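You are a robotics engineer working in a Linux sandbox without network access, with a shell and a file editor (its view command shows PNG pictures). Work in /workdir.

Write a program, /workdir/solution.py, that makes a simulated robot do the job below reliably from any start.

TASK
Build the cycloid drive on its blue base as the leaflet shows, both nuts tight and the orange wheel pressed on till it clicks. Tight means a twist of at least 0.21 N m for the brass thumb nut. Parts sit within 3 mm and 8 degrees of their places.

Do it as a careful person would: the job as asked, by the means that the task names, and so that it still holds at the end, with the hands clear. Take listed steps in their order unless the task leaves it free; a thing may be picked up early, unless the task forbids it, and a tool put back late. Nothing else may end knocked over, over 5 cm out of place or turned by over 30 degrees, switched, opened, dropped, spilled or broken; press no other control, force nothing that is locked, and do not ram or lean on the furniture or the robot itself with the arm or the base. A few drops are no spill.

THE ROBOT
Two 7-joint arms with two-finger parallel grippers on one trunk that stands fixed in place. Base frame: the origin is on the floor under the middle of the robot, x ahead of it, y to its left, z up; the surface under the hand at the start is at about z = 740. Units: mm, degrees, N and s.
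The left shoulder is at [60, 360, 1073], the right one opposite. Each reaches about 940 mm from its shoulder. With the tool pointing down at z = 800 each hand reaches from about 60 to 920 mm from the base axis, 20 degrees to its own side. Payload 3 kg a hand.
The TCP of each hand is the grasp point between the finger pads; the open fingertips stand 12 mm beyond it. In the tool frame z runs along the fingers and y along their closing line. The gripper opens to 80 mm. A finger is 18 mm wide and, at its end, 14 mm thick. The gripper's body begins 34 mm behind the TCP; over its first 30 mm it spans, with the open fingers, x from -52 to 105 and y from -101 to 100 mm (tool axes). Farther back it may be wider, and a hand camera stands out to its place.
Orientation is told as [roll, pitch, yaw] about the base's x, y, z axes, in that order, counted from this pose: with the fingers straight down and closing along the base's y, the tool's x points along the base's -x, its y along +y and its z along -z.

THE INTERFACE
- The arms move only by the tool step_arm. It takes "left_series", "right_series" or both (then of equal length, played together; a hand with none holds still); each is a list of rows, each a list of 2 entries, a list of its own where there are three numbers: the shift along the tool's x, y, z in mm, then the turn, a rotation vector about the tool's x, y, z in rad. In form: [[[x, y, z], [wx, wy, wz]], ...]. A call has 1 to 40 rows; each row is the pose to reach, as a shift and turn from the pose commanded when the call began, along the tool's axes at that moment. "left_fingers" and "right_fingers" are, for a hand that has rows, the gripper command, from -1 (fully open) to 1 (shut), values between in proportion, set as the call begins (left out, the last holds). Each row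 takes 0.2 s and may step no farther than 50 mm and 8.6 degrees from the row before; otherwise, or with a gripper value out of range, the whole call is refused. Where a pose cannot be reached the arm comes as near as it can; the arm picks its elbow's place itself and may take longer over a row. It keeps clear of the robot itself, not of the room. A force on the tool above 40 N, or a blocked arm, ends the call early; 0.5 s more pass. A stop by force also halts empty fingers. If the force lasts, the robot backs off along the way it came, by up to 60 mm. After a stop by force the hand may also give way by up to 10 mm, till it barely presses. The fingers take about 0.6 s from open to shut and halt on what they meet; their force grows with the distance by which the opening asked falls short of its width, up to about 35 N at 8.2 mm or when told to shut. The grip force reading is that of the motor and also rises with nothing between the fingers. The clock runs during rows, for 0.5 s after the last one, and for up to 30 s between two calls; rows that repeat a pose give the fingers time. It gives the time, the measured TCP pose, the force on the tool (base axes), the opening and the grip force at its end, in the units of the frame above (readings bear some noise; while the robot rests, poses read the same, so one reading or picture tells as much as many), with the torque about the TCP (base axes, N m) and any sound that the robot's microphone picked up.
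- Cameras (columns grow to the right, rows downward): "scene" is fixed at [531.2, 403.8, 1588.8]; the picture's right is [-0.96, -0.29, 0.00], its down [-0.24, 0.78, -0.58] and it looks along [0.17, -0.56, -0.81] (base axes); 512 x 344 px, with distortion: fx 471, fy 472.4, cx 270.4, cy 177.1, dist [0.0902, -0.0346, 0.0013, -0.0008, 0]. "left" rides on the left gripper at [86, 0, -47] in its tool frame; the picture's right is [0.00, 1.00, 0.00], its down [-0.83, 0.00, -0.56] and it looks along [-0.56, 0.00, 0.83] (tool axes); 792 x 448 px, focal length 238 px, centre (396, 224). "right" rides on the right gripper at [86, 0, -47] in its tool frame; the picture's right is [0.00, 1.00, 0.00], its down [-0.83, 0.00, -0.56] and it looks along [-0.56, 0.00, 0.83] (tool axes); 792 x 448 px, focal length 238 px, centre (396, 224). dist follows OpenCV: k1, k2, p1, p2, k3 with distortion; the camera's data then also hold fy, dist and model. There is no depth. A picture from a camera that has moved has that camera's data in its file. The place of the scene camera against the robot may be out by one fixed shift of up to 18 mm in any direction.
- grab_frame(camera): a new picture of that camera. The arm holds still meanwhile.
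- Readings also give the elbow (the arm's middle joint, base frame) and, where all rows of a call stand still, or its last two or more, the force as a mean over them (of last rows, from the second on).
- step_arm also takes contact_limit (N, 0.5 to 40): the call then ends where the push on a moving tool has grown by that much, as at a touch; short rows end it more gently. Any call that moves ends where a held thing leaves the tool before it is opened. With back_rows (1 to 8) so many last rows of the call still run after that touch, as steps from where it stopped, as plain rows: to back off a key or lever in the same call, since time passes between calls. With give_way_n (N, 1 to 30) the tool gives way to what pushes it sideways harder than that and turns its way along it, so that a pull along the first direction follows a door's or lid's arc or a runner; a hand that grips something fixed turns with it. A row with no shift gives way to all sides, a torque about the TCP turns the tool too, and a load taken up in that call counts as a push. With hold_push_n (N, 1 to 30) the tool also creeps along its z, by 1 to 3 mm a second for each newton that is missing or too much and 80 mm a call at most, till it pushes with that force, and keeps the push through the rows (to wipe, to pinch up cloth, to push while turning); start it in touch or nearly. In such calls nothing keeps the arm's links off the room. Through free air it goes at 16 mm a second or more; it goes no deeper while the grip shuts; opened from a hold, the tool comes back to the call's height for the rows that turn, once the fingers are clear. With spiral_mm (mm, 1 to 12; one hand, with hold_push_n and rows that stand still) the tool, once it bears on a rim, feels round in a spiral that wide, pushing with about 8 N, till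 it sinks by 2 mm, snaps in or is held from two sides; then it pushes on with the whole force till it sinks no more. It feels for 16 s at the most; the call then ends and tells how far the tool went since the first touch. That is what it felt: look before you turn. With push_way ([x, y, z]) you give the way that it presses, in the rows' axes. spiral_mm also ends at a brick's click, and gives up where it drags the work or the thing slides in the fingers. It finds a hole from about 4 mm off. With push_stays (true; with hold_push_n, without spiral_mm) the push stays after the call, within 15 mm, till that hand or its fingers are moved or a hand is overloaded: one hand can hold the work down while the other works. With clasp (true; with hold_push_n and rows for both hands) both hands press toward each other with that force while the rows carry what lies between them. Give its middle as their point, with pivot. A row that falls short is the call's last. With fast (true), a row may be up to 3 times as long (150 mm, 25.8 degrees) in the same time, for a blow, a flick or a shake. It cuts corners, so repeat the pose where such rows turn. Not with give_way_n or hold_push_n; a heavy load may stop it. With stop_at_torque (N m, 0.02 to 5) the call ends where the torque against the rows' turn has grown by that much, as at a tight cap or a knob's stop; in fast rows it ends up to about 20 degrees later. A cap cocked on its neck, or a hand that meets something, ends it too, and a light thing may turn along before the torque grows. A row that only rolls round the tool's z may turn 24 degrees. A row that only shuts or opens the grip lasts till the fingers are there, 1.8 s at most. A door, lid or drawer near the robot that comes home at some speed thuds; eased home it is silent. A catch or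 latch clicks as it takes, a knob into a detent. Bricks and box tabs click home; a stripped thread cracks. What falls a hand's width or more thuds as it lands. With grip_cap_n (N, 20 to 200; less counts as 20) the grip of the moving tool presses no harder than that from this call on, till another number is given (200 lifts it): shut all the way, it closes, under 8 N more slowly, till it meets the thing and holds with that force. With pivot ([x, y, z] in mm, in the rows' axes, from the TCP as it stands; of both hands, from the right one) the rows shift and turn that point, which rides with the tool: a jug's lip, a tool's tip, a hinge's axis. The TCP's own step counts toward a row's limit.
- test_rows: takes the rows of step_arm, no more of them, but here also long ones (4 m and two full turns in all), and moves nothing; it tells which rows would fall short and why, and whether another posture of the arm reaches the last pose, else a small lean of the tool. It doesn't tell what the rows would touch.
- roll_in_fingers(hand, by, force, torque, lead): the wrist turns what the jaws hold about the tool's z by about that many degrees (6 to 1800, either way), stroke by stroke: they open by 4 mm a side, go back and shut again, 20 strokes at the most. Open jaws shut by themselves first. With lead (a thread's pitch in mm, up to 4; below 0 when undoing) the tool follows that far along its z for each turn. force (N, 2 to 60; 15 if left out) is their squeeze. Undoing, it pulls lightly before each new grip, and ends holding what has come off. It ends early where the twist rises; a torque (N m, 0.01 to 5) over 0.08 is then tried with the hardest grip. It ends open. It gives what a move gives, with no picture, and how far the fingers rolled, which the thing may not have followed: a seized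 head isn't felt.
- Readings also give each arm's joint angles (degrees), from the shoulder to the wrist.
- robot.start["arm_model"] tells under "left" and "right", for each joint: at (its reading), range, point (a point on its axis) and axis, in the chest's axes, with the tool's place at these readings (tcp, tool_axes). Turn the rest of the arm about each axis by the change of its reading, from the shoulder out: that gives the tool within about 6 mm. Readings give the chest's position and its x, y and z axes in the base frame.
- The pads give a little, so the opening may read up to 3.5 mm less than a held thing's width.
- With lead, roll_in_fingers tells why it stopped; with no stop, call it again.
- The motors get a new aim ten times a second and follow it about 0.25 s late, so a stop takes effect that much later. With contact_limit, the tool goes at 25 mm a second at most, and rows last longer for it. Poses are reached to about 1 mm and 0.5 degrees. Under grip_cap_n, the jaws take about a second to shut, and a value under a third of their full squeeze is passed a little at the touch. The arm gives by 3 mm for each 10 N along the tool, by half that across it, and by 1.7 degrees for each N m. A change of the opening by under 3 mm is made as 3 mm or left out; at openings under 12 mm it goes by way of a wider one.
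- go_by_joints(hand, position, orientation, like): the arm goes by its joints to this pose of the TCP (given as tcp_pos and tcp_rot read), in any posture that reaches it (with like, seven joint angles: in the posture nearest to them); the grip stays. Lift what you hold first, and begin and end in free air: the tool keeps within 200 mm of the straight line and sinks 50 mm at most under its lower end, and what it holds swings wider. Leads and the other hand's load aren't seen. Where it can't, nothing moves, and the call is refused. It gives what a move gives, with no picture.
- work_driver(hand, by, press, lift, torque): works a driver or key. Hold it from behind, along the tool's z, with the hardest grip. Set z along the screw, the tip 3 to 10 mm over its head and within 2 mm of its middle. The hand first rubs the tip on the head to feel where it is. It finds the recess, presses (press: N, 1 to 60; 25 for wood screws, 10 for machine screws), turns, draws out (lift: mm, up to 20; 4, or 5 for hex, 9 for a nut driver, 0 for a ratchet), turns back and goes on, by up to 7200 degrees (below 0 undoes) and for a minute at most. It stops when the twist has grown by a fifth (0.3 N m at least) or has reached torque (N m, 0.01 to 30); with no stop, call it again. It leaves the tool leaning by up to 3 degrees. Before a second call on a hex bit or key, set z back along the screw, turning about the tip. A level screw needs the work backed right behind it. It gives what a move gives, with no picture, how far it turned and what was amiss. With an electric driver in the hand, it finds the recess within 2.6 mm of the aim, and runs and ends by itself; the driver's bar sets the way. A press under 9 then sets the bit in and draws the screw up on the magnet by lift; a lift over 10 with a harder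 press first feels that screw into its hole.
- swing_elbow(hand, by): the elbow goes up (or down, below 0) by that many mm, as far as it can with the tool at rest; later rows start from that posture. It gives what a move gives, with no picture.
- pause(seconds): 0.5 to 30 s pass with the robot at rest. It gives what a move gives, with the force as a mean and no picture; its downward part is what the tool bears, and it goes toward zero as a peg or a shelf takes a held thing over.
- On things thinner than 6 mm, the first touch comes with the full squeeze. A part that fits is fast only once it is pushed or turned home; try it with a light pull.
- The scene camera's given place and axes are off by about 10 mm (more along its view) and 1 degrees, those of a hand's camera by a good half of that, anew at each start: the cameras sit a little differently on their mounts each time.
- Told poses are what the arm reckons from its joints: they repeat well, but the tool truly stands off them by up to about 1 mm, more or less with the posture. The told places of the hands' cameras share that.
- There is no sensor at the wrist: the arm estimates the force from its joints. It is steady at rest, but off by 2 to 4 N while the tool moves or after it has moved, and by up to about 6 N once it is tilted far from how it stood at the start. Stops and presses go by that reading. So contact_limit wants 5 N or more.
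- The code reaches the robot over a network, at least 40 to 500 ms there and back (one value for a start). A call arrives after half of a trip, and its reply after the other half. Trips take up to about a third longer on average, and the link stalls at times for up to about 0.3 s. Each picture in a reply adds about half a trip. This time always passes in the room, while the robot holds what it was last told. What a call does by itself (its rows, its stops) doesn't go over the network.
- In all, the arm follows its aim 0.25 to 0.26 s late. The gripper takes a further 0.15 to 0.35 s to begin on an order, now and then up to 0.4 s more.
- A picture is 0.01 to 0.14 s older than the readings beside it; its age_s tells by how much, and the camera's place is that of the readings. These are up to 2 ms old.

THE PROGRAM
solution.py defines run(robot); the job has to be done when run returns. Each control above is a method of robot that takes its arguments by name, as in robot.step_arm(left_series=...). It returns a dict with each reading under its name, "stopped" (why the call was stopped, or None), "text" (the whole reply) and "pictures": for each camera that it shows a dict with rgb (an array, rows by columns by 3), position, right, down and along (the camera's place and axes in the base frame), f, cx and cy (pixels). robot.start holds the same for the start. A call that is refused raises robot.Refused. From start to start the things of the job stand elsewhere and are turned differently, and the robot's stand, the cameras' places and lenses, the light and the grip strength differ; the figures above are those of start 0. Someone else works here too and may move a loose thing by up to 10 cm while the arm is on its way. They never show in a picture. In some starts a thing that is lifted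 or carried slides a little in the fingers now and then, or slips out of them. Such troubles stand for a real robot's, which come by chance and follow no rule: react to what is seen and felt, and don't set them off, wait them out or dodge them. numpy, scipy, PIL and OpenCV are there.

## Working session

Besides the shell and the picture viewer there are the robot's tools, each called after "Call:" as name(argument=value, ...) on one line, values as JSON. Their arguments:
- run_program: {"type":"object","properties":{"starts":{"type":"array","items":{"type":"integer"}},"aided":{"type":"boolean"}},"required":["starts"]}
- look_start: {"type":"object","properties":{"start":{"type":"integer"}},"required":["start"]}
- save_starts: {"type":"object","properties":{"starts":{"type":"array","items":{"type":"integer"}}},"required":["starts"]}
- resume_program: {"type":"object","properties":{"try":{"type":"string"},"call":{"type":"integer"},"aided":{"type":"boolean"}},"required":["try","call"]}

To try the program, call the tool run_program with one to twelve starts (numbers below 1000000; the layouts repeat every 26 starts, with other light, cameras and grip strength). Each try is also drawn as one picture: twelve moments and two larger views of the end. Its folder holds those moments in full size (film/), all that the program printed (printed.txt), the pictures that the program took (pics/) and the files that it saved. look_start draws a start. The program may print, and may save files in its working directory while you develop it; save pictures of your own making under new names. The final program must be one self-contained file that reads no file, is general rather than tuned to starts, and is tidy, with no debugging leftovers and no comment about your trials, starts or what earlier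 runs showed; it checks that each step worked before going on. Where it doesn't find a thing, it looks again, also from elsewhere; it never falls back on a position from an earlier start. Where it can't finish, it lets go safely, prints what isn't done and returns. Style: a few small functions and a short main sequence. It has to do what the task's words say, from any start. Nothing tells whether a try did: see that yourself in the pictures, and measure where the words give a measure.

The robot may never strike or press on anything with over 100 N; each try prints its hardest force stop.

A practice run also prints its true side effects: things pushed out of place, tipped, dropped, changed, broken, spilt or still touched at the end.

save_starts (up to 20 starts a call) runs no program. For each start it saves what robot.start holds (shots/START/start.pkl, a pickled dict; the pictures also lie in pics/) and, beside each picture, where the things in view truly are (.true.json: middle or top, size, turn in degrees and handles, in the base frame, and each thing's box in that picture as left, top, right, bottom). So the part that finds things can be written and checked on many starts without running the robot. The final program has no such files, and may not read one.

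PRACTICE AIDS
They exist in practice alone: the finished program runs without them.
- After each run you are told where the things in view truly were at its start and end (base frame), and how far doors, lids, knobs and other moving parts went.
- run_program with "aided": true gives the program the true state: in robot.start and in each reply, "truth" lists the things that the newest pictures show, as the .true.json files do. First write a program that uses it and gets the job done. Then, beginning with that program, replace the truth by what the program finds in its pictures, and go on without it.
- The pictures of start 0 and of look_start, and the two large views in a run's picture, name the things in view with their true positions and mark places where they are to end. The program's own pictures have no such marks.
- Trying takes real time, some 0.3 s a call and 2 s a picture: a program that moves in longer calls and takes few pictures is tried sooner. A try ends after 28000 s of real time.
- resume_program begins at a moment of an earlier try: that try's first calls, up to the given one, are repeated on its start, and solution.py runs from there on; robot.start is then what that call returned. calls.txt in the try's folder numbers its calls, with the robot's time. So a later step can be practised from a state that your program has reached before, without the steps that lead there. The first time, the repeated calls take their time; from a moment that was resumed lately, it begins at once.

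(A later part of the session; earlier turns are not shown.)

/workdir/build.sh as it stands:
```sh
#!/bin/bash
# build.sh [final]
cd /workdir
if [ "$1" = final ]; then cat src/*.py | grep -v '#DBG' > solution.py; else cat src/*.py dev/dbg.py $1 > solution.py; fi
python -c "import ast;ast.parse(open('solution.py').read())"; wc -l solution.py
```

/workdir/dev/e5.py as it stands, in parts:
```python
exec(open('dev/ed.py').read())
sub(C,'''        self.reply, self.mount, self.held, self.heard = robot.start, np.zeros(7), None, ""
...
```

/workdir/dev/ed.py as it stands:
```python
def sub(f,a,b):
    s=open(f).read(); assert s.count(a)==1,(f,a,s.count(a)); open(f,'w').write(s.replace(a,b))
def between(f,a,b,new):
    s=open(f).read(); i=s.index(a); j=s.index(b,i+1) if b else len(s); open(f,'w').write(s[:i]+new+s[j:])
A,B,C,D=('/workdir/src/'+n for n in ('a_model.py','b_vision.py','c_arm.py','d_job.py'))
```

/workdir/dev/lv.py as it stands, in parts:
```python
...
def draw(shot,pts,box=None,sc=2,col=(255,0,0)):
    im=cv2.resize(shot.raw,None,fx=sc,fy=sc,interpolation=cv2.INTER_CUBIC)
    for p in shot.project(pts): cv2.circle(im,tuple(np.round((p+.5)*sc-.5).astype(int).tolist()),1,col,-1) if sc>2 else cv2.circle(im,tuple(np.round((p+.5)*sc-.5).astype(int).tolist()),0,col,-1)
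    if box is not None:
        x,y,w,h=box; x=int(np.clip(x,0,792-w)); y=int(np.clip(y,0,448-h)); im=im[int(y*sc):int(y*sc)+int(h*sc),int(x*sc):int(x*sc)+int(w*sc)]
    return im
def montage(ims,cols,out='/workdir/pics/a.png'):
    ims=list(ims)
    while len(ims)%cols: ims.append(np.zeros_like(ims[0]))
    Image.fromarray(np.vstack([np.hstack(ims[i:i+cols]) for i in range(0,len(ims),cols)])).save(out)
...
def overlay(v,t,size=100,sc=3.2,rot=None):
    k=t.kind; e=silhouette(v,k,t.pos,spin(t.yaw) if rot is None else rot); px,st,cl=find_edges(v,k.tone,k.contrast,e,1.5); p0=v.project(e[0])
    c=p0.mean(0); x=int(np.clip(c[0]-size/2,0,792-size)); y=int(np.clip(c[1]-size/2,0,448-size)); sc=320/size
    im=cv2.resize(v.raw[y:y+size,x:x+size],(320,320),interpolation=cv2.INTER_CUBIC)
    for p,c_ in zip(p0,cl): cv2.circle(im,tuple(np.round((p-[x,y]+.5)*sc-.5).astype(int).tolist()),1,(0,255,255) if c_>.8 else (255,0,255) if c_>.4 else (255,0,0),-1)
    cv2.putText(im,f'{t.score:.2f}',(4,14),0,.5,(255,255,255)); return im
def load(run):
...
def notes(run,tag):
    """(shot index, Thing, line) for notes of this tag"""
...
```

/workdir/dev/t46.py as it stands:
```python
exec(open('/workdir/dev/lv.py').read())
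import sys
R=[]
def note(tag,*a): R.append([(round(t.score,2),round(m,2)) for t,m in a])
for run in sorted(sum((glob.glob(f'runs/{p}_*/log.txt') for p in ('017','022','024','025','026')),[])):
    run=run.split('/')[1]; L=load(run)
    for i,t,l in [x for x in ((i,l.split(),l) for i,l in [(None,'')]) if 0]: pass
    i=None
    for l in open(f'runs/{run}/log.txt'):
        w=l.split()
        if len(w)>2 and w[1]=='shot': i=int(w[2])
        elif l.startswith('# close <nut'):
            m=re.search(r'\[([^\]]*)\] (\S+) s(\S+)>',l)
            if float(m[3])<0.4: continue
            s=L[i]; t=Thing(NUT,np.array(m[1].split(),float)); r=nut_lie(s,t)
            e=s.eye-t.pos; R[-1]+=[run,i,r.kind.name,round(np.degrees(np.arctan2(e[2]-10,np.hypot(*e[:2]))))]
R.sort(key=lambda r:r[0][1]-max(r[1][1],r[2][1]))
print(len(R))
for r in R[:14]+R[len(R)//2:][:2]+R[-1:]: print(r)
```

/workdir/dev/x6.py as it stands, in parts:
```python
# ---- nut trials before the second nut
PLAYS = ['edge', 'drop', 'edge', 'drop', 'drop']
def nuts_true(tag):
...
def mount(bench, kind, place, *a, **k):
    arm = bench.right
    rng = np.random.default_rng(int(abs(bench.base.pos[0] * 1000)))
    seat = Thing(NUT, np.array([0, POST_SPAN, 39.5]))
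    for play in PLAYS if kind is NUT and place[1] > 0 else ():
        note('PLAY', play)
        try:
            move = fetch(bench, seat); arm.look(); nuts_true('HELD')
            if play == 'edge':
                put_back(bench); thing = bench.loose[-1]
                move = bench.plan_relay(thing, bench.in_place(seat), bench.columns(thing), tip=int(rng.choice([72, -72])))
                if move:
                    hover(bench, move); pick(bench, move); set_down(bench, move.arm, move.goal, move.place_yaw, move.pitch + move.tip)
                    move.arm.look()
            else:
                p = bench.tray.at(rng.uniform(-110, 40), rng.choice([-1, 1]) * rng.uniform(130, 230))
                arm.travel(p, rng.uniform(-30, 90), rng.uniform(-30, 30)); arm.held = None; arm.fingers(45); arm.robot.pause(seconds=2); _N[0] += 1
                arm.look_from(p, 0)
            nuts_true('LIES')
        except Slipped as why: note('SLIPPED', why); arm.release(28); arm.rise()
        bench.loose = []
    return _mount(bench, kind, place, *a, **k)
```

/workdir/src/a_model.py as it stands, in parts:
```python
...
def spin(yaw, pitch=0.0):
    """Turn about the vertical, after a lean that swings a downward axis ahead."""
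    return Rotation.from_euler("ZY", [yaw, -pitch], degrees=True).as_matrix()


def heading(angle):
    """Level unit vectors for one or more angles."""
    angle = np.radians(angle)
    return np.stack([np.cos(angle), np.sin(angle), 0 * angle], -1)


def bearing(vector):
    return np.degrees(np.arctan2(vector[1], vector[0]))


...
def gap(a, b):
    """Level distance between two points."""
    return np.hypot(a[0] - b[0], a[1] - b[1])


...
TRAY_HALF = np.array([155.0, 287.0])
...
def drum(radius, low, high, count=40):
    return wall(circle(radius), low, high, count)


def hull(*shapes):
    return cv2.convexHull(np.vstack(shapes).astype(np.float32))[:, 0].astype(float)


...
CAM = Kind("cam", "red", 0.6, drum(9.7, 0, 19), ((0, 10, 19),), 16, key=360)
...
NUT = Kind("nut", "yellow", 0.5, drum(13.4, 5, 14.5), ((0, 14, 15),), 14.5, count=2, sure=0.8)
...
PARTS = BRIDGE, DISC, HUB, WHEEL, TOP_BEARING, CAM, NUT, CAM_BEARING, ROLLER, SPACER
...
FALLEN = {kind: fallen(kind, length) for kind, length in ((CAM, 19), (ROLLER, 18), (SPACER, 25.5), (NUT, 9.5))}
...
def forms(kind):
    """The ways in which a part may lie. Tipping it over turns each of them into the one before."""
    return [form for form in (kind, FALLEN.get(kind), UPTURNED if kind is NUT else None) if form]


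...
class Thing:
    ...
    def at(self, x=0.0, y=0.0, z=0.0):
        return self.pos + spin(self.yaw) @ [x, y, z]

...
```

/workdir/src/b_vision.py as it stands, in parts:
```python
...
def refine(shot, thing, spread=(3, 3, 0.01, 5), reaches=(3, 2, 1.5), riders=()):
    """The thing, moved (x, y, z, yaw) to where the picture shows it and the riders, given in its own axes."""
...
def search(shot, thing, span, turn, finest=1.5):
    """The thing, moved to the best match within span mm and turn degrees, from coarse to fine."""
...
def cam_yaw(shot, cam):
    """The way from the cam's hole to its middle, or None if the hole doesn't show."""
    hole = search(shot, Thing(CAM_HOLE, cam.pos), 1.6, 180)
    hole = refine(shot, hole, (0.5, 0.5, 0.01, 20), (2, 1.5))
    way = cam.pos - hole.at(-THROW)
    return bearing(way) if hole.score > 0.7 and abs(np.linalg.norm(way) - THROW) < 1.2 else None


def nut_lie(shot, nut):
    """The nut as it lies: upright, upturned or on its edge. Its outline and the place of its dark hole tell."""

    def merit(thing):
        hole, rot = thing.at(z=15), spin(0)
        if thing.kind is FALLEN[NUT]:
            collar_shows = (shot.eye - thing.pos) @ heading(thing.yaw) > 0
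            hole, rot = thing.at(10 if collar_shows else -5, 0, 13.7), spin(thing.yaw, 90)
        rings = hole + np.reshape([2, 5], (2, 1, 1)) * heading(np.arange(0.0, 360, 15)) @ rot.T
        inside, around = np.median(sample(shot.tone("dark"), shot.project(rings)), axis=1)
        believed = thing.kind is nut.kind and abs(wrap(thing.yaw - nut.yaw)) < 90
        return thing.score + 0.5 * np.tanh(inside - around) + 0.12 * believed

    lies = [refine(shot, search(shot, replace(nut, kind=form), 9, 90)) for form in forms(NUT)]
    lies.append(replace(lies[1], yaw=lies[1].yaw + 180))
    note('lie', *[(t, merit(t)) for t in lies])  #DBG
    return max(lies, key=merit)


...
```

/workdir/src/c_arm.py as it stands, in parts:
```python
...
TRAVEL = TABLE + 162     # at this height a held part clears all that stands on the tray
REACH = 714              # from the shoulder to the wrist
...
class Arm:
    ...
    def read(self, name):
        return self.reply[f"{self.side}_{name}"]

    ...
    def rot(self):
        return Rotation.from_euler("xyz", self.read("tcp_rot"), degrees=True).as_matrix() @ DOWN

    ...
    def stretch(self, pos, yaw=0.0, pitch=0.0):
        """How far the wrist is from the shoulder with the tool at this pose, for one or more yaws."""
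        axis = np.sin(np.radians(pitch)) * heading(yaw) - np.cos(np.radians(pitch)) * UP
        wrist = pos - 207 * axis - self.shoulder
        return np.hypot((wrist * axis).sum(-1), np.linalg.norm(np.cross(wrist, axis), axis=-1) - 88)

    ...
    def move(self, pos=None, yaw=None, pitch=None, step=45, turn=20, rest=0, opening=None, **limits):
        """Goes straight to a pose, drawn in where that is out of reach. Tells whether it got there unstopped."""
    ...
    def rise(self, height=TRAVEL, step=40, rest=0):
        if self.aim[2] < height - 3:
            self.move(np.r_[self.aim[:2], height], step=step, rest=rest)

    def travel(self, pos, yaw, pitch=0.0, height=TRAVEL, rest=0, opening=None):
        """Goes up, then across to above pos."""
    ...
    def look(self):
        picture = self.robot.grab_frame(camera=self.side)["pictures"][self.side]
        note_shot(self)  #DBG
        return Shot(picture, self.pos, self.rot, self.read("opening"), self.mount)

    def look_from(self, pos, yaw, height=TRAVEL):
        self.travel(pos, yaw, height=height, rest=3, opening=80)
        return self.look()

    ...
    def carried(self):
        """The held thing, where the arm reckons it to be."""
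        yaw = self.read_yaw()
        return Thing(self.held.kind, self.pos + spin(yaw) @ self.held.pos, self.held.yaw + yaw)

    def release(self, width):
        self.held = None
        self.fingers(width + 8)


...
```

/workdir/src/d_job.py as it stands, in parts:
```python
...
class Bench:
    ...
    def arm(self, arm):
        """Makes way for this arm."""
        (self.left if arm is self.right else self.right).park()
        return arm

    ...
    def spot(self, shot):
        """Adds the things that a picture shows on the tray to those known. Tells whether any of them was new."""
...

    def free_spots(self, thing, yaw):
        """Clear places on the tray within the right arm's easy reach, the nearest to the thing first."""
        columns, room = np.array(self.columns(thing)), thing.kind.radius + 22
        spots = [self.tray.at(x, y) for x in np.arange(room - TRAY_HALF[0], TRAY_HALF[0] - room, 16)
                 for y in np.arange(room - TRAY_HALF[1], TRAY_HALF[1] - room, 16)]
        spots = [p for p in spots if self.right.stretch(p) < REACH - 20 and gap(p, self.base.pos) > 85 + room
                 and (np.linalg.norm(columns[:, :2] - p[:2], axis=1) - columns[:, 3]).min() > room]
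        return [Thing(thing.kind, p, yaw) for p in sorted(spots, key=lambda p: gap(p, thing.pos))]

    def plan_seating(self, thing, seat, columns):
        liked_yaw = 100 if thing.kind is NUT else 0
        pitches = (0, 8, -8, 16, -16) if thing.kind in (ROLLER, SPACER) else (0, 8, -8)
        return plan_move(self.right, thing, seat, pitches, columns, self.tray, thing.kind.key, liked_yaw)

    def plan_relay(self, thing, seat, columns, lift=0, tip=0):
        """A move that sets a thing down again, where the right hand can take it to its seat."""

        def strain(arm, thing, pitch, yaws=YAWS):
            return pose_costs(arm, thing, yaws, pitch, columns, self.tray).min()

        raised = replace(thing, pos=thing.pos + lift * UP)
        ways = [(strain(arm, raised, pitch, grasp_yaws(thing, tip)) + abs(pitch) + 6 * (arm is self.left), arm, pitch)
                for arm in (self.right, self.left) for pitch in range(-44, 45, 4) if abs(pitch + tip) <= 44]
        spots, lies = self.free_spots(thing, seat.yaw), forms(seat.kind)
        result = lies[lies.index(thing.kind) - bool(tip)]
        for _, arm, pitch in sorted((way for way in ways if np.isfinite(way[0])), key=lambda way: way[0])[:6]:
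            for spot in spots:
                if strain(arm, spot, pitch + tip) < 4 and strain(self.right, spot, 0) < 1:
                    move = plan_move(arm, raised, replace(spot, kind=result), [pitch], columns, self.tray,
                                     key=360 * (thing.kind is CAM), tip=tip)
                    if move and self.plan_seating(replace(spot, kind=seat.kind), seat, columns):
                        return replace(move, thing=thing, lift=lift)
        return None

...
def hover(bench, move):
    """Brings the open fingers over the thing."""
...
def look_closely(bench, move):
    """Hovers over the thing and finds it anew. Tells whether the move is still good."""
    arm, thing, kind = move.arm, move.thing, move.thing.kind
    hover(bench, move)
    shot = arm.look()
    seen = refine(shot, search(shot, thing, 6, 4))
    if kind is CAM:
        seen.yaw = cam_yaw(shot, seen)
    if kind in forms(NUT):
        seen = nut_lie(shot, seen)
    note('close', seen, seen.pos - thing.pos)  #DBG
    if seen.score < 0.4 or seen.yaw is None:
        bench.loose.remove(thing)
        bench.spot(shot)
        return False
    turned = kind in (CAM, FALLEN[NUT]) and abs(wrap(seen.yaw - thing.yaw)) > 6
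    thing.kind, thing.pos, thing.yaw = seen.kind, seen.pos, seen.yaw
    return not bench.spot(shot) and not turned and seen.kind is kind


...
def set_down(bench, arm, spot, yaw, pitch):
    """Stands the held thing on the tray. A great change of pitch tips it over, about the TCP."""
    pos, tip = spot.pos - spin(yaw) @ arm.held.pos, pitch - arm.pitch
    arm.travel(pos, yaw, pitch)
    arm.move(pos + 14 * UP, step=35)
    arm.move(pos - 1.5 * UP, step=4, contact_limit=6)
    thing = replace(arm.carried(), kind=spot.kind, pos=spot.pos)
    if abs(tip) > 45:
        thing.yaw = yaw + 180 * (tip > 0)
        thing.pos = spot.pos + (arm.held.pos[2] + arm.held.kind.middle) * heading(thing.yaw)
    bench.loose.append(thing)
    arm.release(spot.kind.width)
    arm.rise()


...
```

```bash
cd /workdir && python - <<'E'
exec(open('dev/ed.py').read())
sub(D,'''    shot = arm.look()
    seen = refine(shot, search(shot, thing, 6, 4))
    if kind is CAM:
        seen.yaw = cam_yaw(shot, seen)
    if kind in forms(NUT):
        seen = nut_lie(shot, seen)
''','''    if kind is FALLEN[NUT]:     # its outline tells the way of its axis only from straight above
        shot = arm.look_from(thing.pos + 75 * heading(move.pick_yaw), move.pick_yaw)
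        hover(bench, move)
    else:
        shot = arm.look()
    seen = nut_lie(shot, thing) if kind in forms(NUT) else refine(shot, search(shot, thing, 6, 4))
    if kind is CAM:
        seen.yaw = cam_yaw(shot, seen)
''')
sub(B,"replace(nut, kind=form), 9, 90)","replace(nut, kind=form), 15, 90)")
sub(B,"+ 0.12 * believed","+ 0.1 * believed + 0.04 * (thing.kind is NUT)")
sub(D,'''A great change of pitch tips it over, about the TCP."""''','''A great change of pitch tips it over."""''')
sub(D,'''    thing = replace(arm.carried(), kind=spot.kind, pos=spot.pos)
    if abs(tip) > 45:
        thing.yaw = yaw + 180 * (tip > 0)
        thing.pos = spot.pos + (arm.held.pos[2] + arm.held.kind.middle) * heading(thing.yaw)
    bench.loose.append(thing)
''','''    bench.loose.append(replace(spot, yaw=yaw + 180 * (tip > 0) if abs(tip) > 45 else arm.carried().yaw))
''')
between(D,"    def free_spots(","    def plan_seating(",'''    def free_spots(self, thing, yaw):
        """Clear places on the tray in the right arm's easy reach: the nearest first, for a fallen thing the widest."""
        columns, least = np.array(self.columns(thing)), thing.kind.radius + 22
        spots = []
        for x, y in product(*(np.arange(least - half, half - least, 16) for half in TRAY_HALF)):
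            pos = self.tray.at(x, y)
            room = min(*(TRAY_HALF - np.abs([x, y]) + 1), gap(pos, self.base.pos) - 85,
                       *(np.linalg.norm(columns[:, :2] - pos[:2], axis=1) - columns[:, 3]))
            if room > least and self.right.stretch(pos) < REACH - 20:
                spots.append((gap(pos, thing.pos) if thing.kind in PARTS else -room, Thing(thing.kind, pos, yaw)))
        return [spot for _, spot in sorted(spots, key=lambda pair: pair[0])]

''')
sub(D,"key=360 * (thing.kind is CAM), tip=tip)","key=360 * (thing.kind in (CAM, FALLEN[NUT]) and not tip), tip=tip)")
s=open('dev/x6.py').read()
s=s.replace("PLAYS = ['edge', 'drop', 'edge', 'drop', 'drop']","PLAYS = ['drop'] * 6")
s=s.replace("arm.travel(p, rng.uniform(-30, 90), rng.uniform(-30, 30))","arm.travel(p, rng.uniform(-30, 90), rng.uniform(-10, 30), height=TRAVEL - rng.uniform(0, 60))")
s=s.replace("        except Slipped as why: note('SLIPPED', why); arm.release(28); arm.rise()\n","        except Slipped as why: note('SLIPPED', why); arm.release(28); arm.rise(); bench.left.release(28); bench.left.rise()\n")
open('dev/x6.py','w').write(s)
E
cat > dev/plays.py <<'E'
import sys,re,glob
for f in sorted(glob.glob(f'/workdir/runs/{sys.argv[1]}*/log.txt')):
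    print('==',f.split('/')[-2]); t=open(f).read(); out=''
    for l in t[t.find('# PLAY'):].split('\n'):
        if l.startswith('# PLAY') or l.startswith('# MOUNT'): print(out); out=l[2:8]
        m=re.match(r'# (LIES|HELD) \[(.*)\]',l)
        if m: out+=f' {m[1]}'+str([x for x in eval('['+m[2]+']') if x[0][2]!=837]).replace('.0','').replace(' ','')
        m=re.match(r'# close <(\w)[^\[]*\[([^\]]*)\] (\S+) s(\S+)>',l)
        if m: out+=f' {m[1].upper()}{m[4][1:]}'+(f'@{float(m[3]):.0f}' if m[1]=='f' else '')
        m=re.match(r'# plan (\w)\w+ <.*\] (\S+) \S+ \S+ \S+ (\S+) (\S+)$',l)
        if m: out+=f' |{m[1]}{m[2]}'+(f't{m[4]}' if m[4]!='0' else '')+(f'^' if float(m[3]) else '')
        if l.startswith(('# plan None','# faint','# SLIP','# clear')): out+=' '+{'p':'?','f':'faint','S':l[2:],'c':l[2:40]}[l[2]]
    print(out)
E
./build.sh dev/x6.py; python dev/t46.py 2>&1 | sed 's/np.float64//g;s/np.float32//g' | head -4; python dev/t45.py
```

```text
1288 solution.py
74
[((0.66), (0.77)), ((0.49), (0.49)), ((0.65), (0.65)), ((0.49), (0.49)), '025_start86', 65, 'nut', 47]
[((0.71), (1.32)), ((0.41), (0.39)), ((0.6), (0.84)), ((0.41), (0.36)), '017_start21', 61, 'nut', 53]
[((0.77), (1.39)), ((0.42), (0.37)), ((0.54), (0.9)), ((0.42), (0.41)), '017_start2', 62, 'nut', 55]
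fallen spacer {'tip': 72} None 0.1
fallen spacer {'tip': -72} None 0.1
fallen spacer {'lift': 2} ('left', 0, np.float64(0.0), np.float64(0.0), array([690.,   4., 746.]), np.float64(9.4)) 0.3
spacer {} ('right', -16, np.float64(-88.0), np.float64(-84.0), array([ 818., -288.,  746.]), np.float64(27.4)) 0.8
spacer {'lift': 0} ('right', -16, np.float64(-88.0), np.float64(-84.0), array([ 818., -288.,  746.]), np.float64(27.4)) 0.8
cam {} ('right', 0, np.float64(152.0), np.float64(152.0), array([756., -62., 746.]), np.float64(9.1)) 0.4
cam {'lift': 5.5} ('right', 0, np.float64(152.0), np.float64(152.0), array([756., -62., 746.]), np.float64(9.1)) 0.4
fallen roller {'tip': 72} None 0.0
fallen roller {'tip': -72} None 0.0
fallen roller {'lift': 2.0} ('right', -36, np.float64(144.0), np.float64(40.0), array([ 708., -251.,  746.]), np.float64(76.0)) 0.2
```

Call:
run_program(starts=[110,112,107], aided=true)

```text
start 110: the program ran to its end; ended at 1356 s after 801 calls; force stops 0; side effects: none; picture: runs/031_start110/film.png
truly, at the start (base frame, mm): ring roller middle [845.0, 65.0, 755.0], turned -90.0 degrees; ring roller middle [845.0, 13.0, 755.0], turned -90.0 degrees; ring roller middle [845.0, -39.0, 755.0], turned -90.0 degrees; ring roller middle [793.0, 65.0, 755.0], turned -90.0 degrees; ring roller middle [793.0, 13.0, 755.0], turned -90.0 degrees; ring roller middle [793.0, -39.0, 755.0], turned -90.0 degrees; bridge spacer middle [735.0, 65.0, 759.0], turned -90.0 degrees; bridge spacer middle [735.0, 13.0, 759.0], turned -90.0 degrees; eccentric cam middle [735.0, -39.0, 755.0], turned -90.0 degrees; cam bearing middle [635.0, 60.0, 754.0], turned 180.0 degrees; lobed disc middle [743.0, -318.0, 755.0], turned 91.0 degrees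; output hub middle [708.0, -424.0, 771.0], turned 90.0 degrees; bearing bridge middle [640.0, -175.0, 760.0], turned -90.0 degrees; top bearing middle [646.0, -334.0, 751.0], turned 97.0 degrees; brass thumb nut middle [630.0, 0.0, 753.0], turned 180.0 degrees; brass thumb nut middle [670.0, -50.0, 753.0], turned 180.0 degrees
truly, at the end (base frame, mm): ring roller middle [741.0, -150.0, 805.0], turned -74.0 degrees; ring roller middle [758.0, -193.0, 805.0], turned -56.0 degrees; ring roller middle [770.0, -115.0, 805.0], turned -179.0 degrees; ring roller middle [832.0, -165.0, 805.0], turned -136.0 degrees; bridge spacer middle [776.0, -227.0, 809.0], turned -96.0 degrees; bridge spacer middle [798.0, -89.0, 809.0], turned -24.0 degrees; lobed disc middle [792.0, -158.0, 805.0], turned 118.0 degrees; output hub middle [787.0, -158.0, 823.0], turned 45.0 degrees; bearing bridge middle [787.0, -158.0, 825.0], turned -99.0 degrees; top bearing middle [787.0, -158.0, 829.0], turned 67.0 degrees; brass thumb nut middle [776.0, -227.0, 837.0], turned -84.0 degrees; brass thumb nut middle [798.0, -89.0, 837.0], turned -157.0 degrees; output wheel middle [787.0, -158.0, 844.0], turned -90.0 degrees; yellow wiping cloth middle [637.0, -577.0, 758.0], its own corners [[712.0, -525.0, 745.0], [578.0, -519.0, 745.0], [574.0, -632.0, 745.0], [696.0, -636.0, 745.0]], 30% lying open; blue t-shirt middle [722.0, 279.0, 756.0], its own corners (two of the hem, then the upper outer ends) [[564.0, 375.0, 763.0], [870.0, 415.0, 765.0], [878.0, 243.0, 768.0], [564.0, 232.0, 781.0]], the middle of its top edge [717.0, 147.0, 766.0], 45% lying open; shirt basket middle [720.0, 280.0, 765.0], turned -90.0 degrees
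The nut bore a twist of 0.33 N m.
The nut bore a twist of 0.27 N m.
The drive is built.

start 112: the program ran to its end; ended at 1212 s after 714 calls; force stops 0; side effects: none; picture: runs/031_start112/film.png
truly, at the start (base frame, mm): ring roller middle [845.0, -35.0, 755.0], turned -90.0 degrees; ring roller middle [845.0, -87.0, 755.0], turned -90.0 degrees; ring roller middle [845.0, -139.0, 755.0], turned -90.0 degrees; ring roller middle [793.0, -35.0, 755.0], turned -90.0 degrees; ring roller middle [793.0, -87.0, 755.0], turned -90.0 degrees; ring roller middle [793.0, -139.0, 755.0], turned -90.0 degrees; bridge spacer middle [735.0, -35.0, 759.0], turned -90.0 degrees; bridge spacer middle [735.0, -87.0, 759.0], turned -90.0 degrees; eccentric cam middle [735.0, -139.0, 755.0], turned -90.0 degrees; cam bearing middle [635.0, -40.0, 754.0], turned 180.0 degrees; lobed disc middle [850.0, -462.0, 755.0], turned 130.0 degrees; output hub middle [717.0, -475.0, 771.0], turned -90.0 degrees; bearing bridge middle [640.0, -275.0, 760.0], turned -90.0 degrees; top bearing middle [717.0, -397.0, 751.0], turned -117.0 degrees; brass thumb nut middle [630.0, -100.0, 753.0], turned 180.0 degrees; brass thumb nut middle [670.0, -150.0, 753.0], turned 180.0 degrees
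truly, at the end (base frame, mm): ring roller middle [744.0, -274.0, 805.0], turned -114.0 degrees; ring roller middle [766.0, -314.0, 805.0], turned -31.0 degrees; ring roller middle [767.0, -235.0, 805.0], turned -113.0 degrees; ring roller middle [812.0, -315.0, 805.0], turned -70.0 degrees; ring roller middle [813.0, -235.0, 805.0], turned -39.0 degrees; ring roller middle [836.0, -275.0, 805.0], turned -127.0 degrees; bridge spacer middle [789.0, -344.0, 809.0], turned -95.0 degrees; bridge spacer middle [791.0, -204.0, 809.0], turned -46.0 degrees; eccentric cam middle [793.0, -275.0, 805.0], turned -91.0 degrees; cam bearing middle [793.0, -275.0, 804.0], turned -123.0 degrees; lobed disc middle [795.0, -276.0, 805.0], turned 52.0 degrees; output hub middle [790.0, -275.0, 823.0], turned -94.0 degrees; bearing bridge middle [790.0, -275.0, 825.0], turned -91.0 degrees; top bearing middle [790.0, -275.0, 829.0], turned -122.0 degrees; brass thumb nut middle [789.0, -345.0, 837.0], turned -80.0 degrees; brass thumb nut middle [790.0, -205.0, 837.0], turned -80.0 degrees
The nut bore a twist of 0.42 N m.
Trying again: the nut left the fingers.
The nut bore a twist of 0.31 N m.
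The drive is built.

start 107: the program ran to its end; ended at 1136 s after 733 calls; force stops 0; side effects: none; picture: runs/031_start107/film.png
truly, at the start (base frame, mm): ring roller middle [845.0, 65.0, 755.0], turned -90.0 degrees; ring roller middle [845.0, 13.0, 755.0], turned -90.0 degrees; ring roller middle [845.0, -39.0, 755.0], turned -90.0 degrees; ring roller middle [793.0, 65.0, 755.0], turned -90.0 degrees; ring roller middle [793.0, 13.0, 755.0], turned -90.0 degrees; ring roller middle [793.0, -39.0, 755.0], turned -90.0 degrees; bridge spacer middle [735.0, 65.0, 759.0], turned -90.0 degrees; bridge spacer middle [735.0, 13.0, 759.0], turned -90.0 degrees; eccentric cam middle [735.0, -39.0, 755.0], turned -90.0 degrees; cam bearing middle [635.0, 60.0, 754.0], turned 180.0 degrees; lobed disc middle [818.0, -376.0, 755.0], turned -75.0 degrees; output hub middle [717.0, -375.0, 771.0], turned -90.0 degrees; bearing bridge middle [640.0, -175.0, 760.0], turned -90.0 degrees; top bearing middle [761.0, -300.0, 751.0], turned 173.0 degrees; brass thumb nut middle [630.0, 0.0, 753.0], turned 180.0 degrees; brass thumb nut middle [670.0, -50.0, 753.0], turned 180.0 degrees
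truly, at the end (base frame, mm): ring roller middle [745.0, -172.0, 805.0], turned -65.0 degrees; ring roller middle [767.0, -212.0, 805.0], turned -32.0 degrees; ring roller middle [812.0, -214.0, 805.0], turned -140.0 degrees; ring roller middle [769.0, -133.0, 805.0], turned -136.0 degrees; ring roller middle [815.0, -134.0, 805.0], turned 4.0 degrees; ring roller middle [837.0, -175.0, 805.0], turned -133.0 degrees; bridge spacer middle [788.0, -243.0, 809.0], turned -89.0 degrees; bridge spacer middle [794.0, -103.0, 809.0], turned -48.0 degrees; lobed disc middle [792.0, -173.0, 805.0], turned -92.0 degrees; output hub middle [791.0, -173.0, 823.0], turned -93.0 degrees; bearing bridge middle [791.0, -173.0, 825.0], turned -92.0 degrees; top bearing middle [791.0, -173.0, 829.0], turned 150.0 degrees; brass thumb nut middle [788.0, -243.0, 837.0], turned -86.0 degrees; brass thumb nut middle [794.0, -103.0, 837.0], turned -172.0 degrees; output wheel middle [791.0, -173.0, 844.0], turned -49.0 degrees; yellow wiping cloth middle [637.0, -577.0, 758.0], its own corners [[712.0, -525.0, 745.0], [578.0, -519.0, 745.0], [574.0, -632.0, 745.0], [696.0, -636.0, 745.0]], 30% lying open
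Trying again: the fingers did not shut on the roller.
The nut bore a twist of 0.36 N m.
The nut bore a twist of 0.47 N m.
The drive is built.
```

```bash
cd /workdir; python dev/plays.py 031; for r in 110 112 107; do echo "== $r"; grep -E "^# (TRUTH|stroke)" runs/031_start$r/log.txt | grep -B1 TRUTH | grep -v "^--" | paste - - | tail -9 | sed "s/bearing //;s/brass th//;s/# TRUTH//;s/'', //g;s/\.0//g" | cut -c1-120; done
```

```text
== 031_start107

PLAY d |r0 N.90 HELD[([669,-50,895],1,179)] LIES[([654,24,753],0,165)]
PLAY d ? |r0 N.86 HELD[([653,23,895],0,165)] LIES[([646,-301,753],180,124)]
PLAY d ? |r0 U.93 |r-44t72 U.96 |r28t-72 F.70@133 |r-44t72 F.66@135 |r0 N.92 HELD[([695,3,896],0,0)] LIES[([708,50,753],180,-124)]
PLAY d ? |r0 U.94 |r28t-72 U.94 |r28t-72 F.73@-51 |r0 N.90 HELD[([695,5,896],0,-75)] LIES[([733,-339,760],90,-71)]
PLAY d ? faint |r-44t72 F.69@18 |r0 U.94 |r28t-72 U.92 |r28t-72 F.67@-56 |r0 N.92 HELD[([695,2,896],0,11)] LIES[([730,-7,753],0,89)]
PLAY d ? |r0 N.91 HELD[([730,-8,894],0,89)] LIES[([767,-306,753],0,125)]
MOUNT  ? |r0 N.93
MOUNT  |r-28 W.88 |r0 W.88
== 031_start110

PLAY d |r0 N.91 HELD[([671,-51,896],0,180)] LIES[([663,1,760],90,132)]
PLAY d ? |r0 F.70@223 |l-44t72 F.75@222 |r0 N.91 HELD[([698,4,896],0,-161)] LIES[([763,-358,753],180,61)]
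PLAY d ? |r0 U.94 |r-44t72 U.97 |r28t-72 F.73@139 SLIPPED something is in the way at the fallen nut
PLAY d ? faint |r28t-72 F.65@-41 |r0 U.93 |r28t-72 U.88 |r28t-72 F.68@-54 |r0 N.91 HELD[([696,5,895],0,14)] LIES[([657,-336,753],180,146)]
PLAY d ? |r0 U.92 |r-44t72 U.93 |l-44t72 F.81@219 |r0 N.90 HELD[([696,6,895],0,79)] LIES[([620,-344,753],180,115)]
PLAY d ? |r0 U.93 |r-44t72 U.95 |r28t-72 F.70@144 SLIPPED something is in the way at the fallen nut
MOUNT  ? faint |r28t-72 F.68@-36 |r0 U.92 |r28t-72 U.89 |r28t-72 F.68@-54 |r0 N.92
MOUNT  |r0 W.87
== 031_start112

PLAY d |r0 N.93 HELD[([670,-150,895],0,180)] LIES[([704,-394,753],180,37)]
PLAY d ? |r0 U.93 |r-44t72 U.96 |r-44t72 F.81@140 SLIPPED the fallen nut left the fingers
PLAY d ? faint |r28t-72 F.72@-40 |r0 U.95 |r28t-72 U.91 SLIPPED the upturned nut left the fingers
PLAY d ? |r0 U.94 |r28t-72 U.91 |r28t-72 F.70@-40 SLIPPED the fallen nut left the fingers
PLAY d ? |r0 N.94 HELD[([705,-98,895],0,174)] LIES[([748,-86,753],180,1)]
PLAY d ? |r0 U.95 |r28t-72 U.90 |r28t-72 U.97 |r28t-72 U.94 |r28t-72 F.65@-39 |r0 N.92 HELD[([697,-94,895],0,-130)] LIES[([764,-43,753],180,-80)]
MOUNT  ? |r0 N.89
MOUNT  ? |r0 U.96 |r-44t72 U.96 |r-44t72 F.81@140 |r0 N.94
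MOUNT  |r0 W.92
== 110
# stroke 1080 380 0.26	 [([791, -176], -91), ([793, -106], -142)]
# stroke 1030 330 0.16	 [([791, -176], -91), ([793, -106], -143)]
# stroke 980 280 0.27	 [([791, -175], -91), ([792, -105], -143)]
# stroke 930 230 0.21	 [([791, -175], -91), ([792, -105], -143)]
# stroke 880 180 0.14	 [([792, -175], -92), ([794, -105], -145)]
# stroke 830 130 08	 [([792, -174], -92), ([795, -104], -146)]
# stroke 1080 380 -01	 [([792, -173], -92), ([795, -103], -147)]
# stroke 1030 330 0.19	 [([793, -170], -95), ([799, -100], -153)]
# stroke 980 62.70 -02	 [([787, -158], -99)]
== 112
# stroke 970 270 0.24	 [([790, -276], -90), ([790, -206], -73)]
# stroke 920 220 0.31	 [([790, -276], -90), ([790, -206], -74)]
# stroke 870 170 0.15	 [([790, -276], -90), ([790, -206], -75)]
# stroke 820 120 07	 [([790, -276], -90), ([790, -206], -75)]
# stroke 770 70 -07	 [([791, -276], -91), ([791, -206], -77)]
# stroke 1020 320 -01	 [([790, -275], -91), ([790, -205], -78)]
# stroke 970 270 08	 [([790, -275], -90), ([790, -205], -79)]
# stroke 920 220 0.27	 [([790, -275], -91), ([790, -205], -79)]
# stroke 870 170 0.27	 [([790, -275], -91), ([790, -205], -80)]
== 107
# stroke 1100 400 0.21	 [([792, -175], -92), ([794, -105], -165)]
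# stroke 1050 350 0.30	 [([792, -175], -92), ([794, -105], -165)]
# stroke 1000 300 0.21	 [([792, -175], -92), ([794, -105], -166)]
# stroke 950 250 0.16	 [([792, -175], -92), ([793, -105], -167)]
# stroke 900 200 0.16	 [([792, -175], -92), ([794, -105], -168)]
# stroke 850 150 0.17	 [([792, -174], -92), ([795, -104], -170)]
# stroke 1100 400 02	 [([792, -174], -92), ([794, -104], -170)]
# stroke 1050 350 0.16	 [([791, -174], -92), ([794, -104], -172)]
# stroke 1000 300 0.47	 [([791, -173], -92), ([794, -103], -172)]
```

```bash
cd /workdir && python dev/nuts.py 031 | cut -c1-150; grep -B4 "SLIPPED something" runs/031_start110/log.txt | cut -c1-260 | head -5; grep -B12 -A8 "shut on\|^# MOUNT roller" runs/031_start107/log.txt | grep -E "take|close" | cut -c1-170; cat > dev/t48.py <<'E'
exec(open('/workdir/dev/lv.py').read())
L=load('031_start110'); s=L[1]; b=notes('031_start110','kit')[0][1]; s.mount=L[8].mount
pts=np.array([b.at(x,y,-42) for x in np.arange(-70,71,10) for y in np.arange(-70,71,10)])
ims=[]
for i in (1,2,3,4):
    s=L[i]; s.mount=L[8].mount; ims.append(draw(s,pts,(270,90,260,220),3))
montage(ims,2)
E
python dev/t48.py
```

```text
031_start107  [  0.  - grip 34.6 left -0.61  849.7 wrings 0 -80.0 -85.0 over 24.0
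031_start107  [ 0.  70 grip 35.3 left 0.12  849.9 wrings 0 -167.0 -172.0 over 24.0
031_start110  [  0.  - grip 24.1 left -0.78  849.9 wrings 0 -80.0 -78.0 over 17.0
031_start110  [ 0.  70 grip 24.6 left -0.06  849.7 wrings 0 -148.0 [] over []
031_start112  [  0.  - grip 33.9 left -0.31  849.7 wrings 0 -80.0 -79.0 over 19.0
031_start112  [ 0.  70 grip 34.0 left -0.12  850.4 wrings 0 -85.0 -80.0 over 14.0
# lie <nut [704.54  -1.29 745.59] 140.0 s0.44> 0.47 <fallen nut [701.75  -0.16 745.59] 139.1 s0.73> 0.82 <upturned nut [704.18  -0.79 745.59] 140.0 s0.43> 0.43 <fallen nut [701.75  -0.16 745.59] 319.1 s0.73> 0.73
# close <fallen nut [701.75  -0.16 745.59] 139.1 s0.73> [ 4.63 -5.79  0.  ]
460 743.6 r pick 4  [702.3, -0.2, 794.7] [0.1, -28.1, 136.0] F [-1.8, -1.4, -1.6] Tz -0.09 o 37.7 0.1 
461 745.2 r pick 8 {'contact': 9} [702.5, -0.3, 784.7] [-0.1, -27.0, 136.0] F [-1.6, -1.2, 0.9] Tz -0.05 o 37.7 0.1 ["stopped in row 5 (right hand): the force on the tool changed by as much as was asked; the commanded pose now lies on the row's line, as far al
# SLIPPED something is in the way at the fallen nut
48 shot 13 look_closely 
# close <roller [792.07 -39.82 745.67] 0.0 s0.94> [-1.06 -2.91  0.  ]
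51 80.8 r take 1 {'fingers': 1.0} [792.0, -39.9, 767.7] [-0.1, -8.0, 40.3] F [0.1, 0.9, 0.7] Tz 0.11 o 17.0 35.2 
64 shot 16 look_closely 
# close <roller [792.38  12.45 745.67] 0.0 s0.98> [-0.68 -3.65  0.  ]
67 102.7 r take 1 {'fingers': 1.0} [792.4, 12.5, 768.7] [0.0, -15.8, 0.0] F [0.7, 0.8, 0.9] Tz 0.32 o 17.0 35.2 
78 shot 19 look_closely 
# close <roller [845.21 -38.58 745.67] 0.0 s0.98> [-0.4   0.21  0.  ]
81 121.4 r take 1 {'fingers': 1.0} [845.6, -39.1, 768.5] [0.4, 24.0, -159.7] F [0.8, -0.1, 0.2] Tz 0.07 o 0.0 27.6 
139 shot 31 look_closely 
# close <roller [845.48  12.33 745.67] 0.0 s0.97> [ 0.16 -3.35  0.  ]
169 shot 35 look_closely 
# close <roller [845.5   64.18 745.67] 0.0 s0.95> [ 0.07 -3.95  0.  ]
```

View /workdir/pics/a.png

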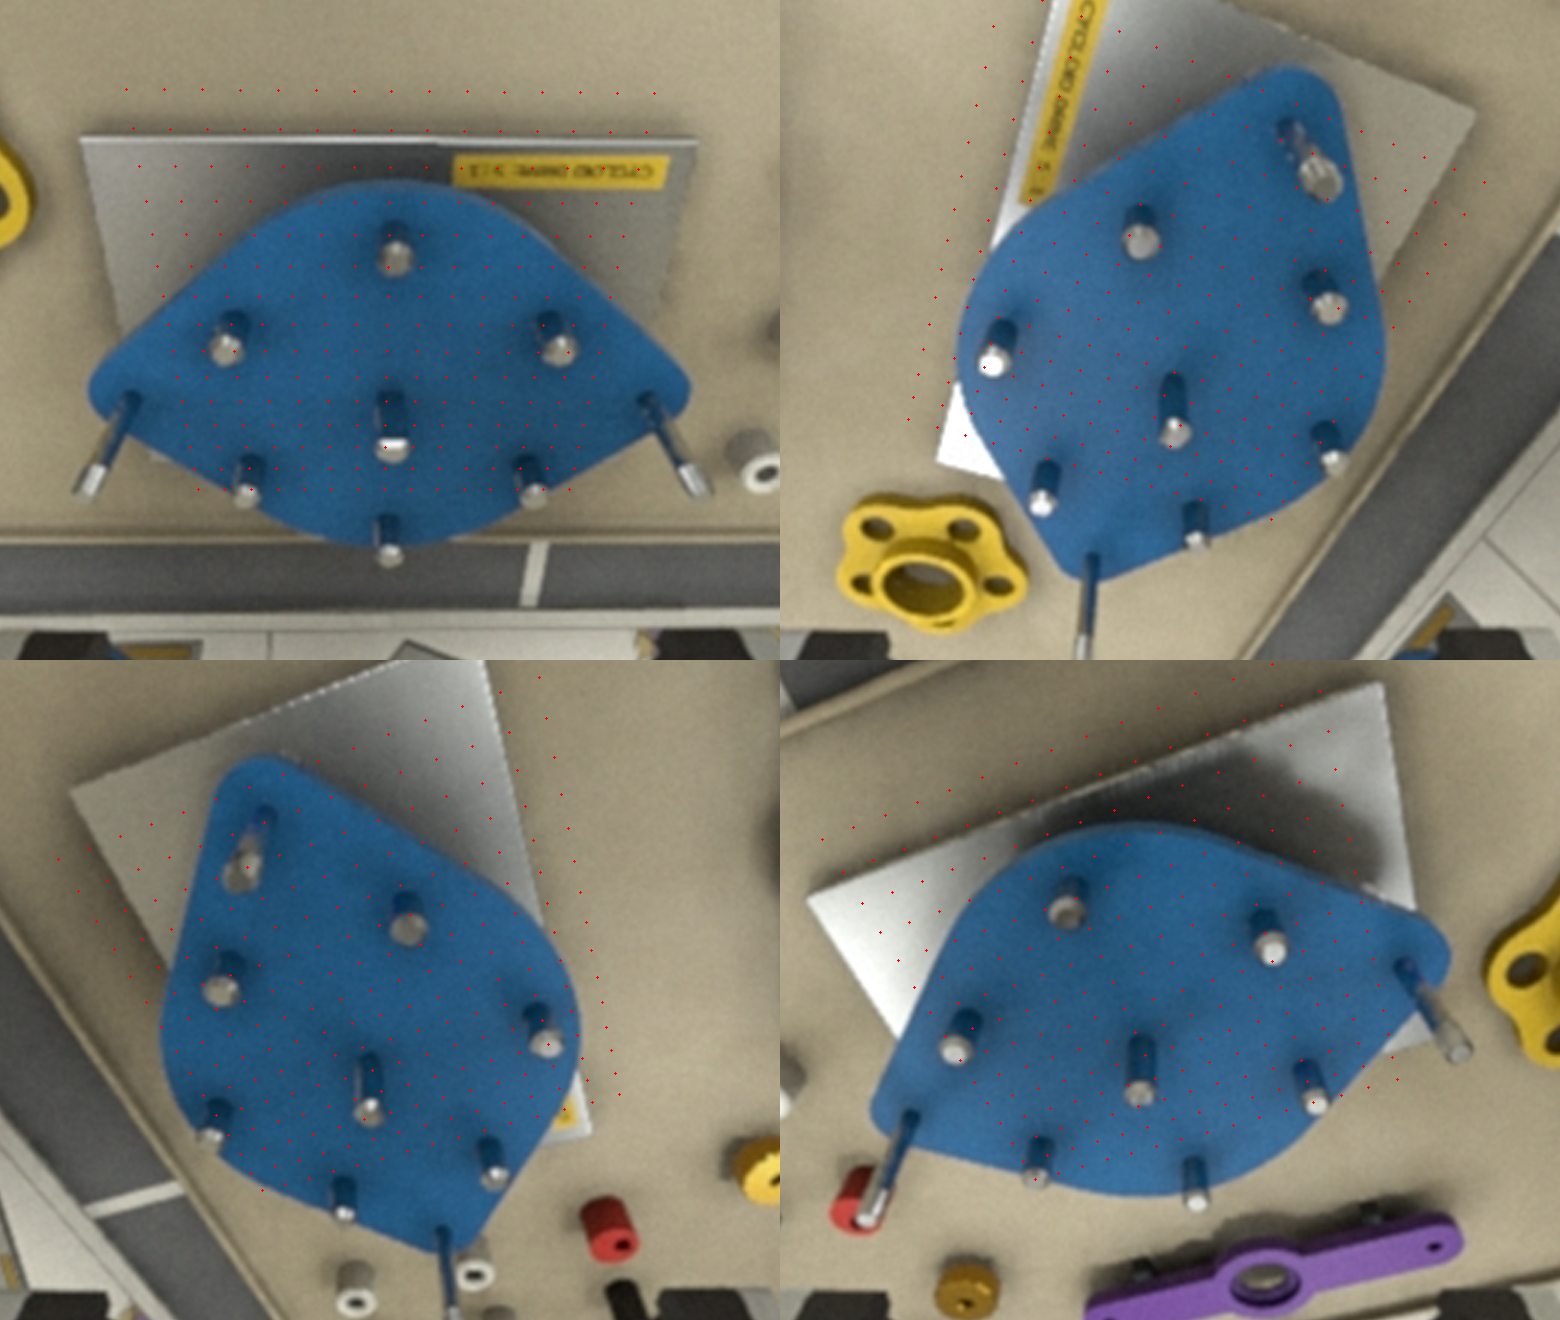

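```bash
cd /workdir && sed -n '/^81 /,/^100 /p' runs/031_start107/log.txt | grep -E "^# (new|plan)" | cut -c1-420 | head -4; cat > dev/t49.py <<'E'
exec(open('/workdir/dev/lv.py').read())
E=[];ims=[]
for run in ('030_start107','030_start110','030_start112','031_start107','031_start110','031_start112'):
    L=load(run); row=[]
    for i,d in enumerate(L.S):
        if d['tag']!='note_truth': continue
        n=[x for x in d['truth'] if 'nut' in x['name'] and gap(x['centre'],d['pos'])<30]
        if not n: continue
        s=L[i]; g=Thing(NUT,d['pos']-[0,0,14.8]); t=refine(s,g,(3,3,.5,1),(8,5,3,2,1.5))
        R=spin(bearing(-s.rot[:,0])); e=(t.pos-n[0]['centre']+[0,0,7.5])@R; o=(t.pos-g.pos)@R
        row.append([*e,*o[:2],t.score])
        if run=='031_start110' and len(row)>12: ims.append(overlay(s,t,130))
    row=np.array(row); print(run,len(row),'err',row[:,:3].mean(0),row[:,:3].std(0),'off',row[:,3:5].mean(0),abs(row[:,3:5]).max(0),'score',row[:,5].min().round(2),row[:,5].mean().round(2))
montage(ims,3)
E
python dev/t49.py
```

```text
# plan None
# new <bridge [ 639.48 -175.66  755.67] -89.9 s0.77> <lobed disc [ 820.21 -375.8   745.67] -21.3 s0.97> <hub [ 715.99 -375.5   745.67] 0.0 s0.96> <wheel [ 619.43 -416.81  745.67] 0.0 s0.89> <top bearing [ 761.34 -300.44  745.67] 0.0 s0.94> <nut [669.19 -50.91 745.67] 0.0 s0.91> <roller [845.32  15.68 745.67] 0.0 s1.00> <roller [845.43  68.13 745.67] 0.0 s0.97> <roller [792.72  67.18 745.67] 0.0 s0.94> <roller [762.3 
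# new <nut [629.87  -0.01 745.67] 0.0 s0.96> <spacer [734.39  64.94 745.67] 0.0 s1.00> <spacer [734.36  13.04 745.67] 0.0 s0.96>
# plan right <roller [762.3   10.48 745.67] 0.0 s0.92> [ 812.65 -215.24  795.48] 0 -32.00 -68.00 10.61 0 0
030_start107 9 err [-2.38 -0.34  0.2 ] [0.15 0.08 0.05] off [-2.6  -0.08] [2.94 0.16] score 0.84 0.87
030_start110 9 err [-2.58 -0.06  0.52] [0.37 0.34 0.09] off [-3.53  0.27] [4.43 0.98] score 0.88 0.92
030_start112 9 err [-2.14 -0.42  0.76] [0.19 0.15 0.17] off [-3.27 -0.28] [4.17 1.11] score 0.84 0.93
031_start107 18 err [-2.68 -0.13  0.21] [0.37 0.26 0.14] off [-2.85  0.17] [5.05 1.89] score 0.79 0.86
031_start110 18 err [-3.46 -0.2   0.35] [4.39 0.87 0.22] off [-1.56  0.02] [7.94 1.64] score 0.11 0.86
031_start112 19 err [-2.19 -0.45  0.68] [0.24 0.22 0.13] off [-2.03  0.12] [3.41 0.98] score 0.83 0.92
```

View /workdir/pics/a.png

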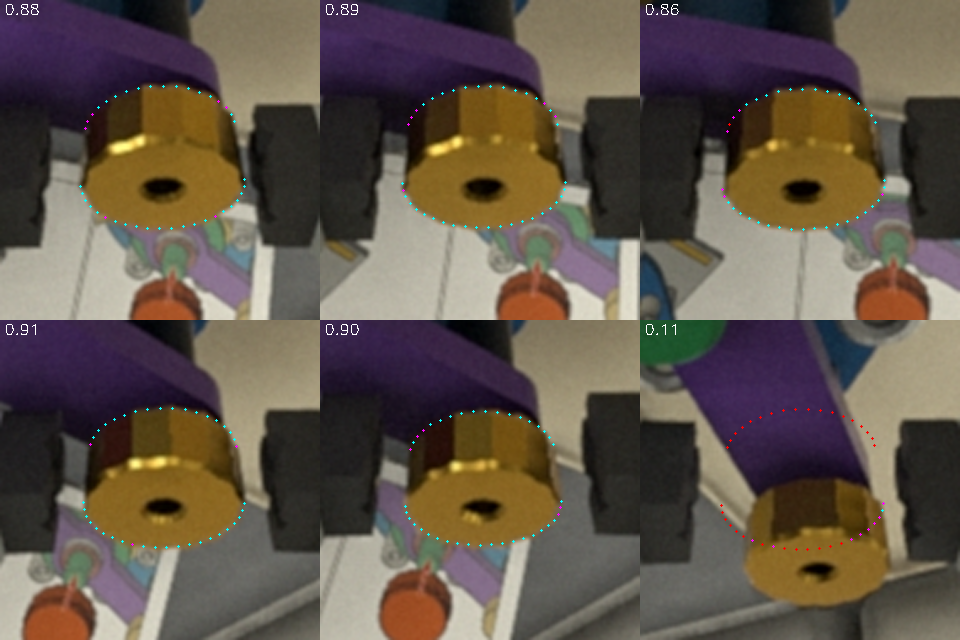

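```bash
cd /workdir && cat > dev/t50.py <<'E'
exec(open('/workdir/dev/lv.py').read())
D=[]
for run in ('030_start107','030_start110','030_start112','031_start107','031_start110','031_start112'):
    L=load(run); k=0
    for i,d in enumerate(L.S):
        if d['tag']!='note_truth': continue
        n=[x for x in d['truth'] if 'nut' in x['name'] and gap(x['centre'],d['pos'])<12]; k+=1
        if n and k%2: D.append((run,L[i],d,n[0]))
for r,lo,hi,sz in ((13.4,5,14.5,.1),(13.6,5.3,14.7,.1),(13.7,5.5,14.5,.1),(13.7,5.5,14.5,1),(13.7,5.5,14.5,3),(13.6,5.5,14.8,3),(13.8,5.8,14.6,3)):
    K=replace(NUT,edges=drum(r,lo,hi)); row={}
    for run,s,d,n in D:
        g=Thing(K,d['pos']-[0,0,14.8]); t=refine(s,g,(3,3,sz,1),(8,5,3,2,1.5)); R=spin(bearing(-s.rot[:,0]))
        row.setdefault(run[-3:],[]).append([*(t.pos-n['centre']+[0,0,7.5])@R,g.pos[2]-n['centre'][2]+7.5,t.score])
    print(r,lo,hi,sz,*[np.mean(v,0) for v in row.values()],np.std(sum(row.values(),[]),0)[:1])
E
python dev/t50.py
```

```text
13.4 5 14.5 0.1 [-1.85 -0.24 -0.25 -0.33  0.88] [-1.85 -0.06  0.01 -0.06  0.91] [-1.47 -0.44  0.21  0.12  0.94] [0.39]
13.6 5.3 14.7 0.1 [-2.   -0.23 -0.33 -0.33  0.83] [-2.02 -0.01 -0.07 -0.06  0.89] [-1.65 -0.46  0.12  0.12  0.91] [0.38]
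13.7 5.5 14.5 0.1 [-2.06 -0.25 -0.3  -0.33  0.81] [-2.06 -0.01 -0.04 -0.06  0.86] [-1.67 -0.47  0.15  0.12  0.89] [0.41]
13.7 5.5 14.5 1 [-2.57 -0.21  0.03 -0.33  0.8 ] [-2.5  -0.01  0.27 -0.06  0.84] [-2.11 -0.5   0.43  0.12  0.88] [0.42]
13.7 5.5 14.5 3 [-2.63 -0.2   0.07 -0.33  0.78] [-2.53 -0.    0.29 -0.06  0.84] [-2.16 -0.51  0.47  0.12  0.87] [0.45]
13.6 5.5 14.8 3 [-2.28 -0.23 -0.31 -0.33  0.83] [-2.23 -0.01 -0.08 -0.06  0.88] [-1.9  -0.47  0.13  0.12  0.9 ] [0.39]
13.8 5.8 14.6 3 [-2.74 -0.23 -0.04 -0.33  0.73] [-2.61  0.02  0.17 -0.06  0.79] [-2.25 -0.48  0.35  0.12  0.83] [0.51]
```

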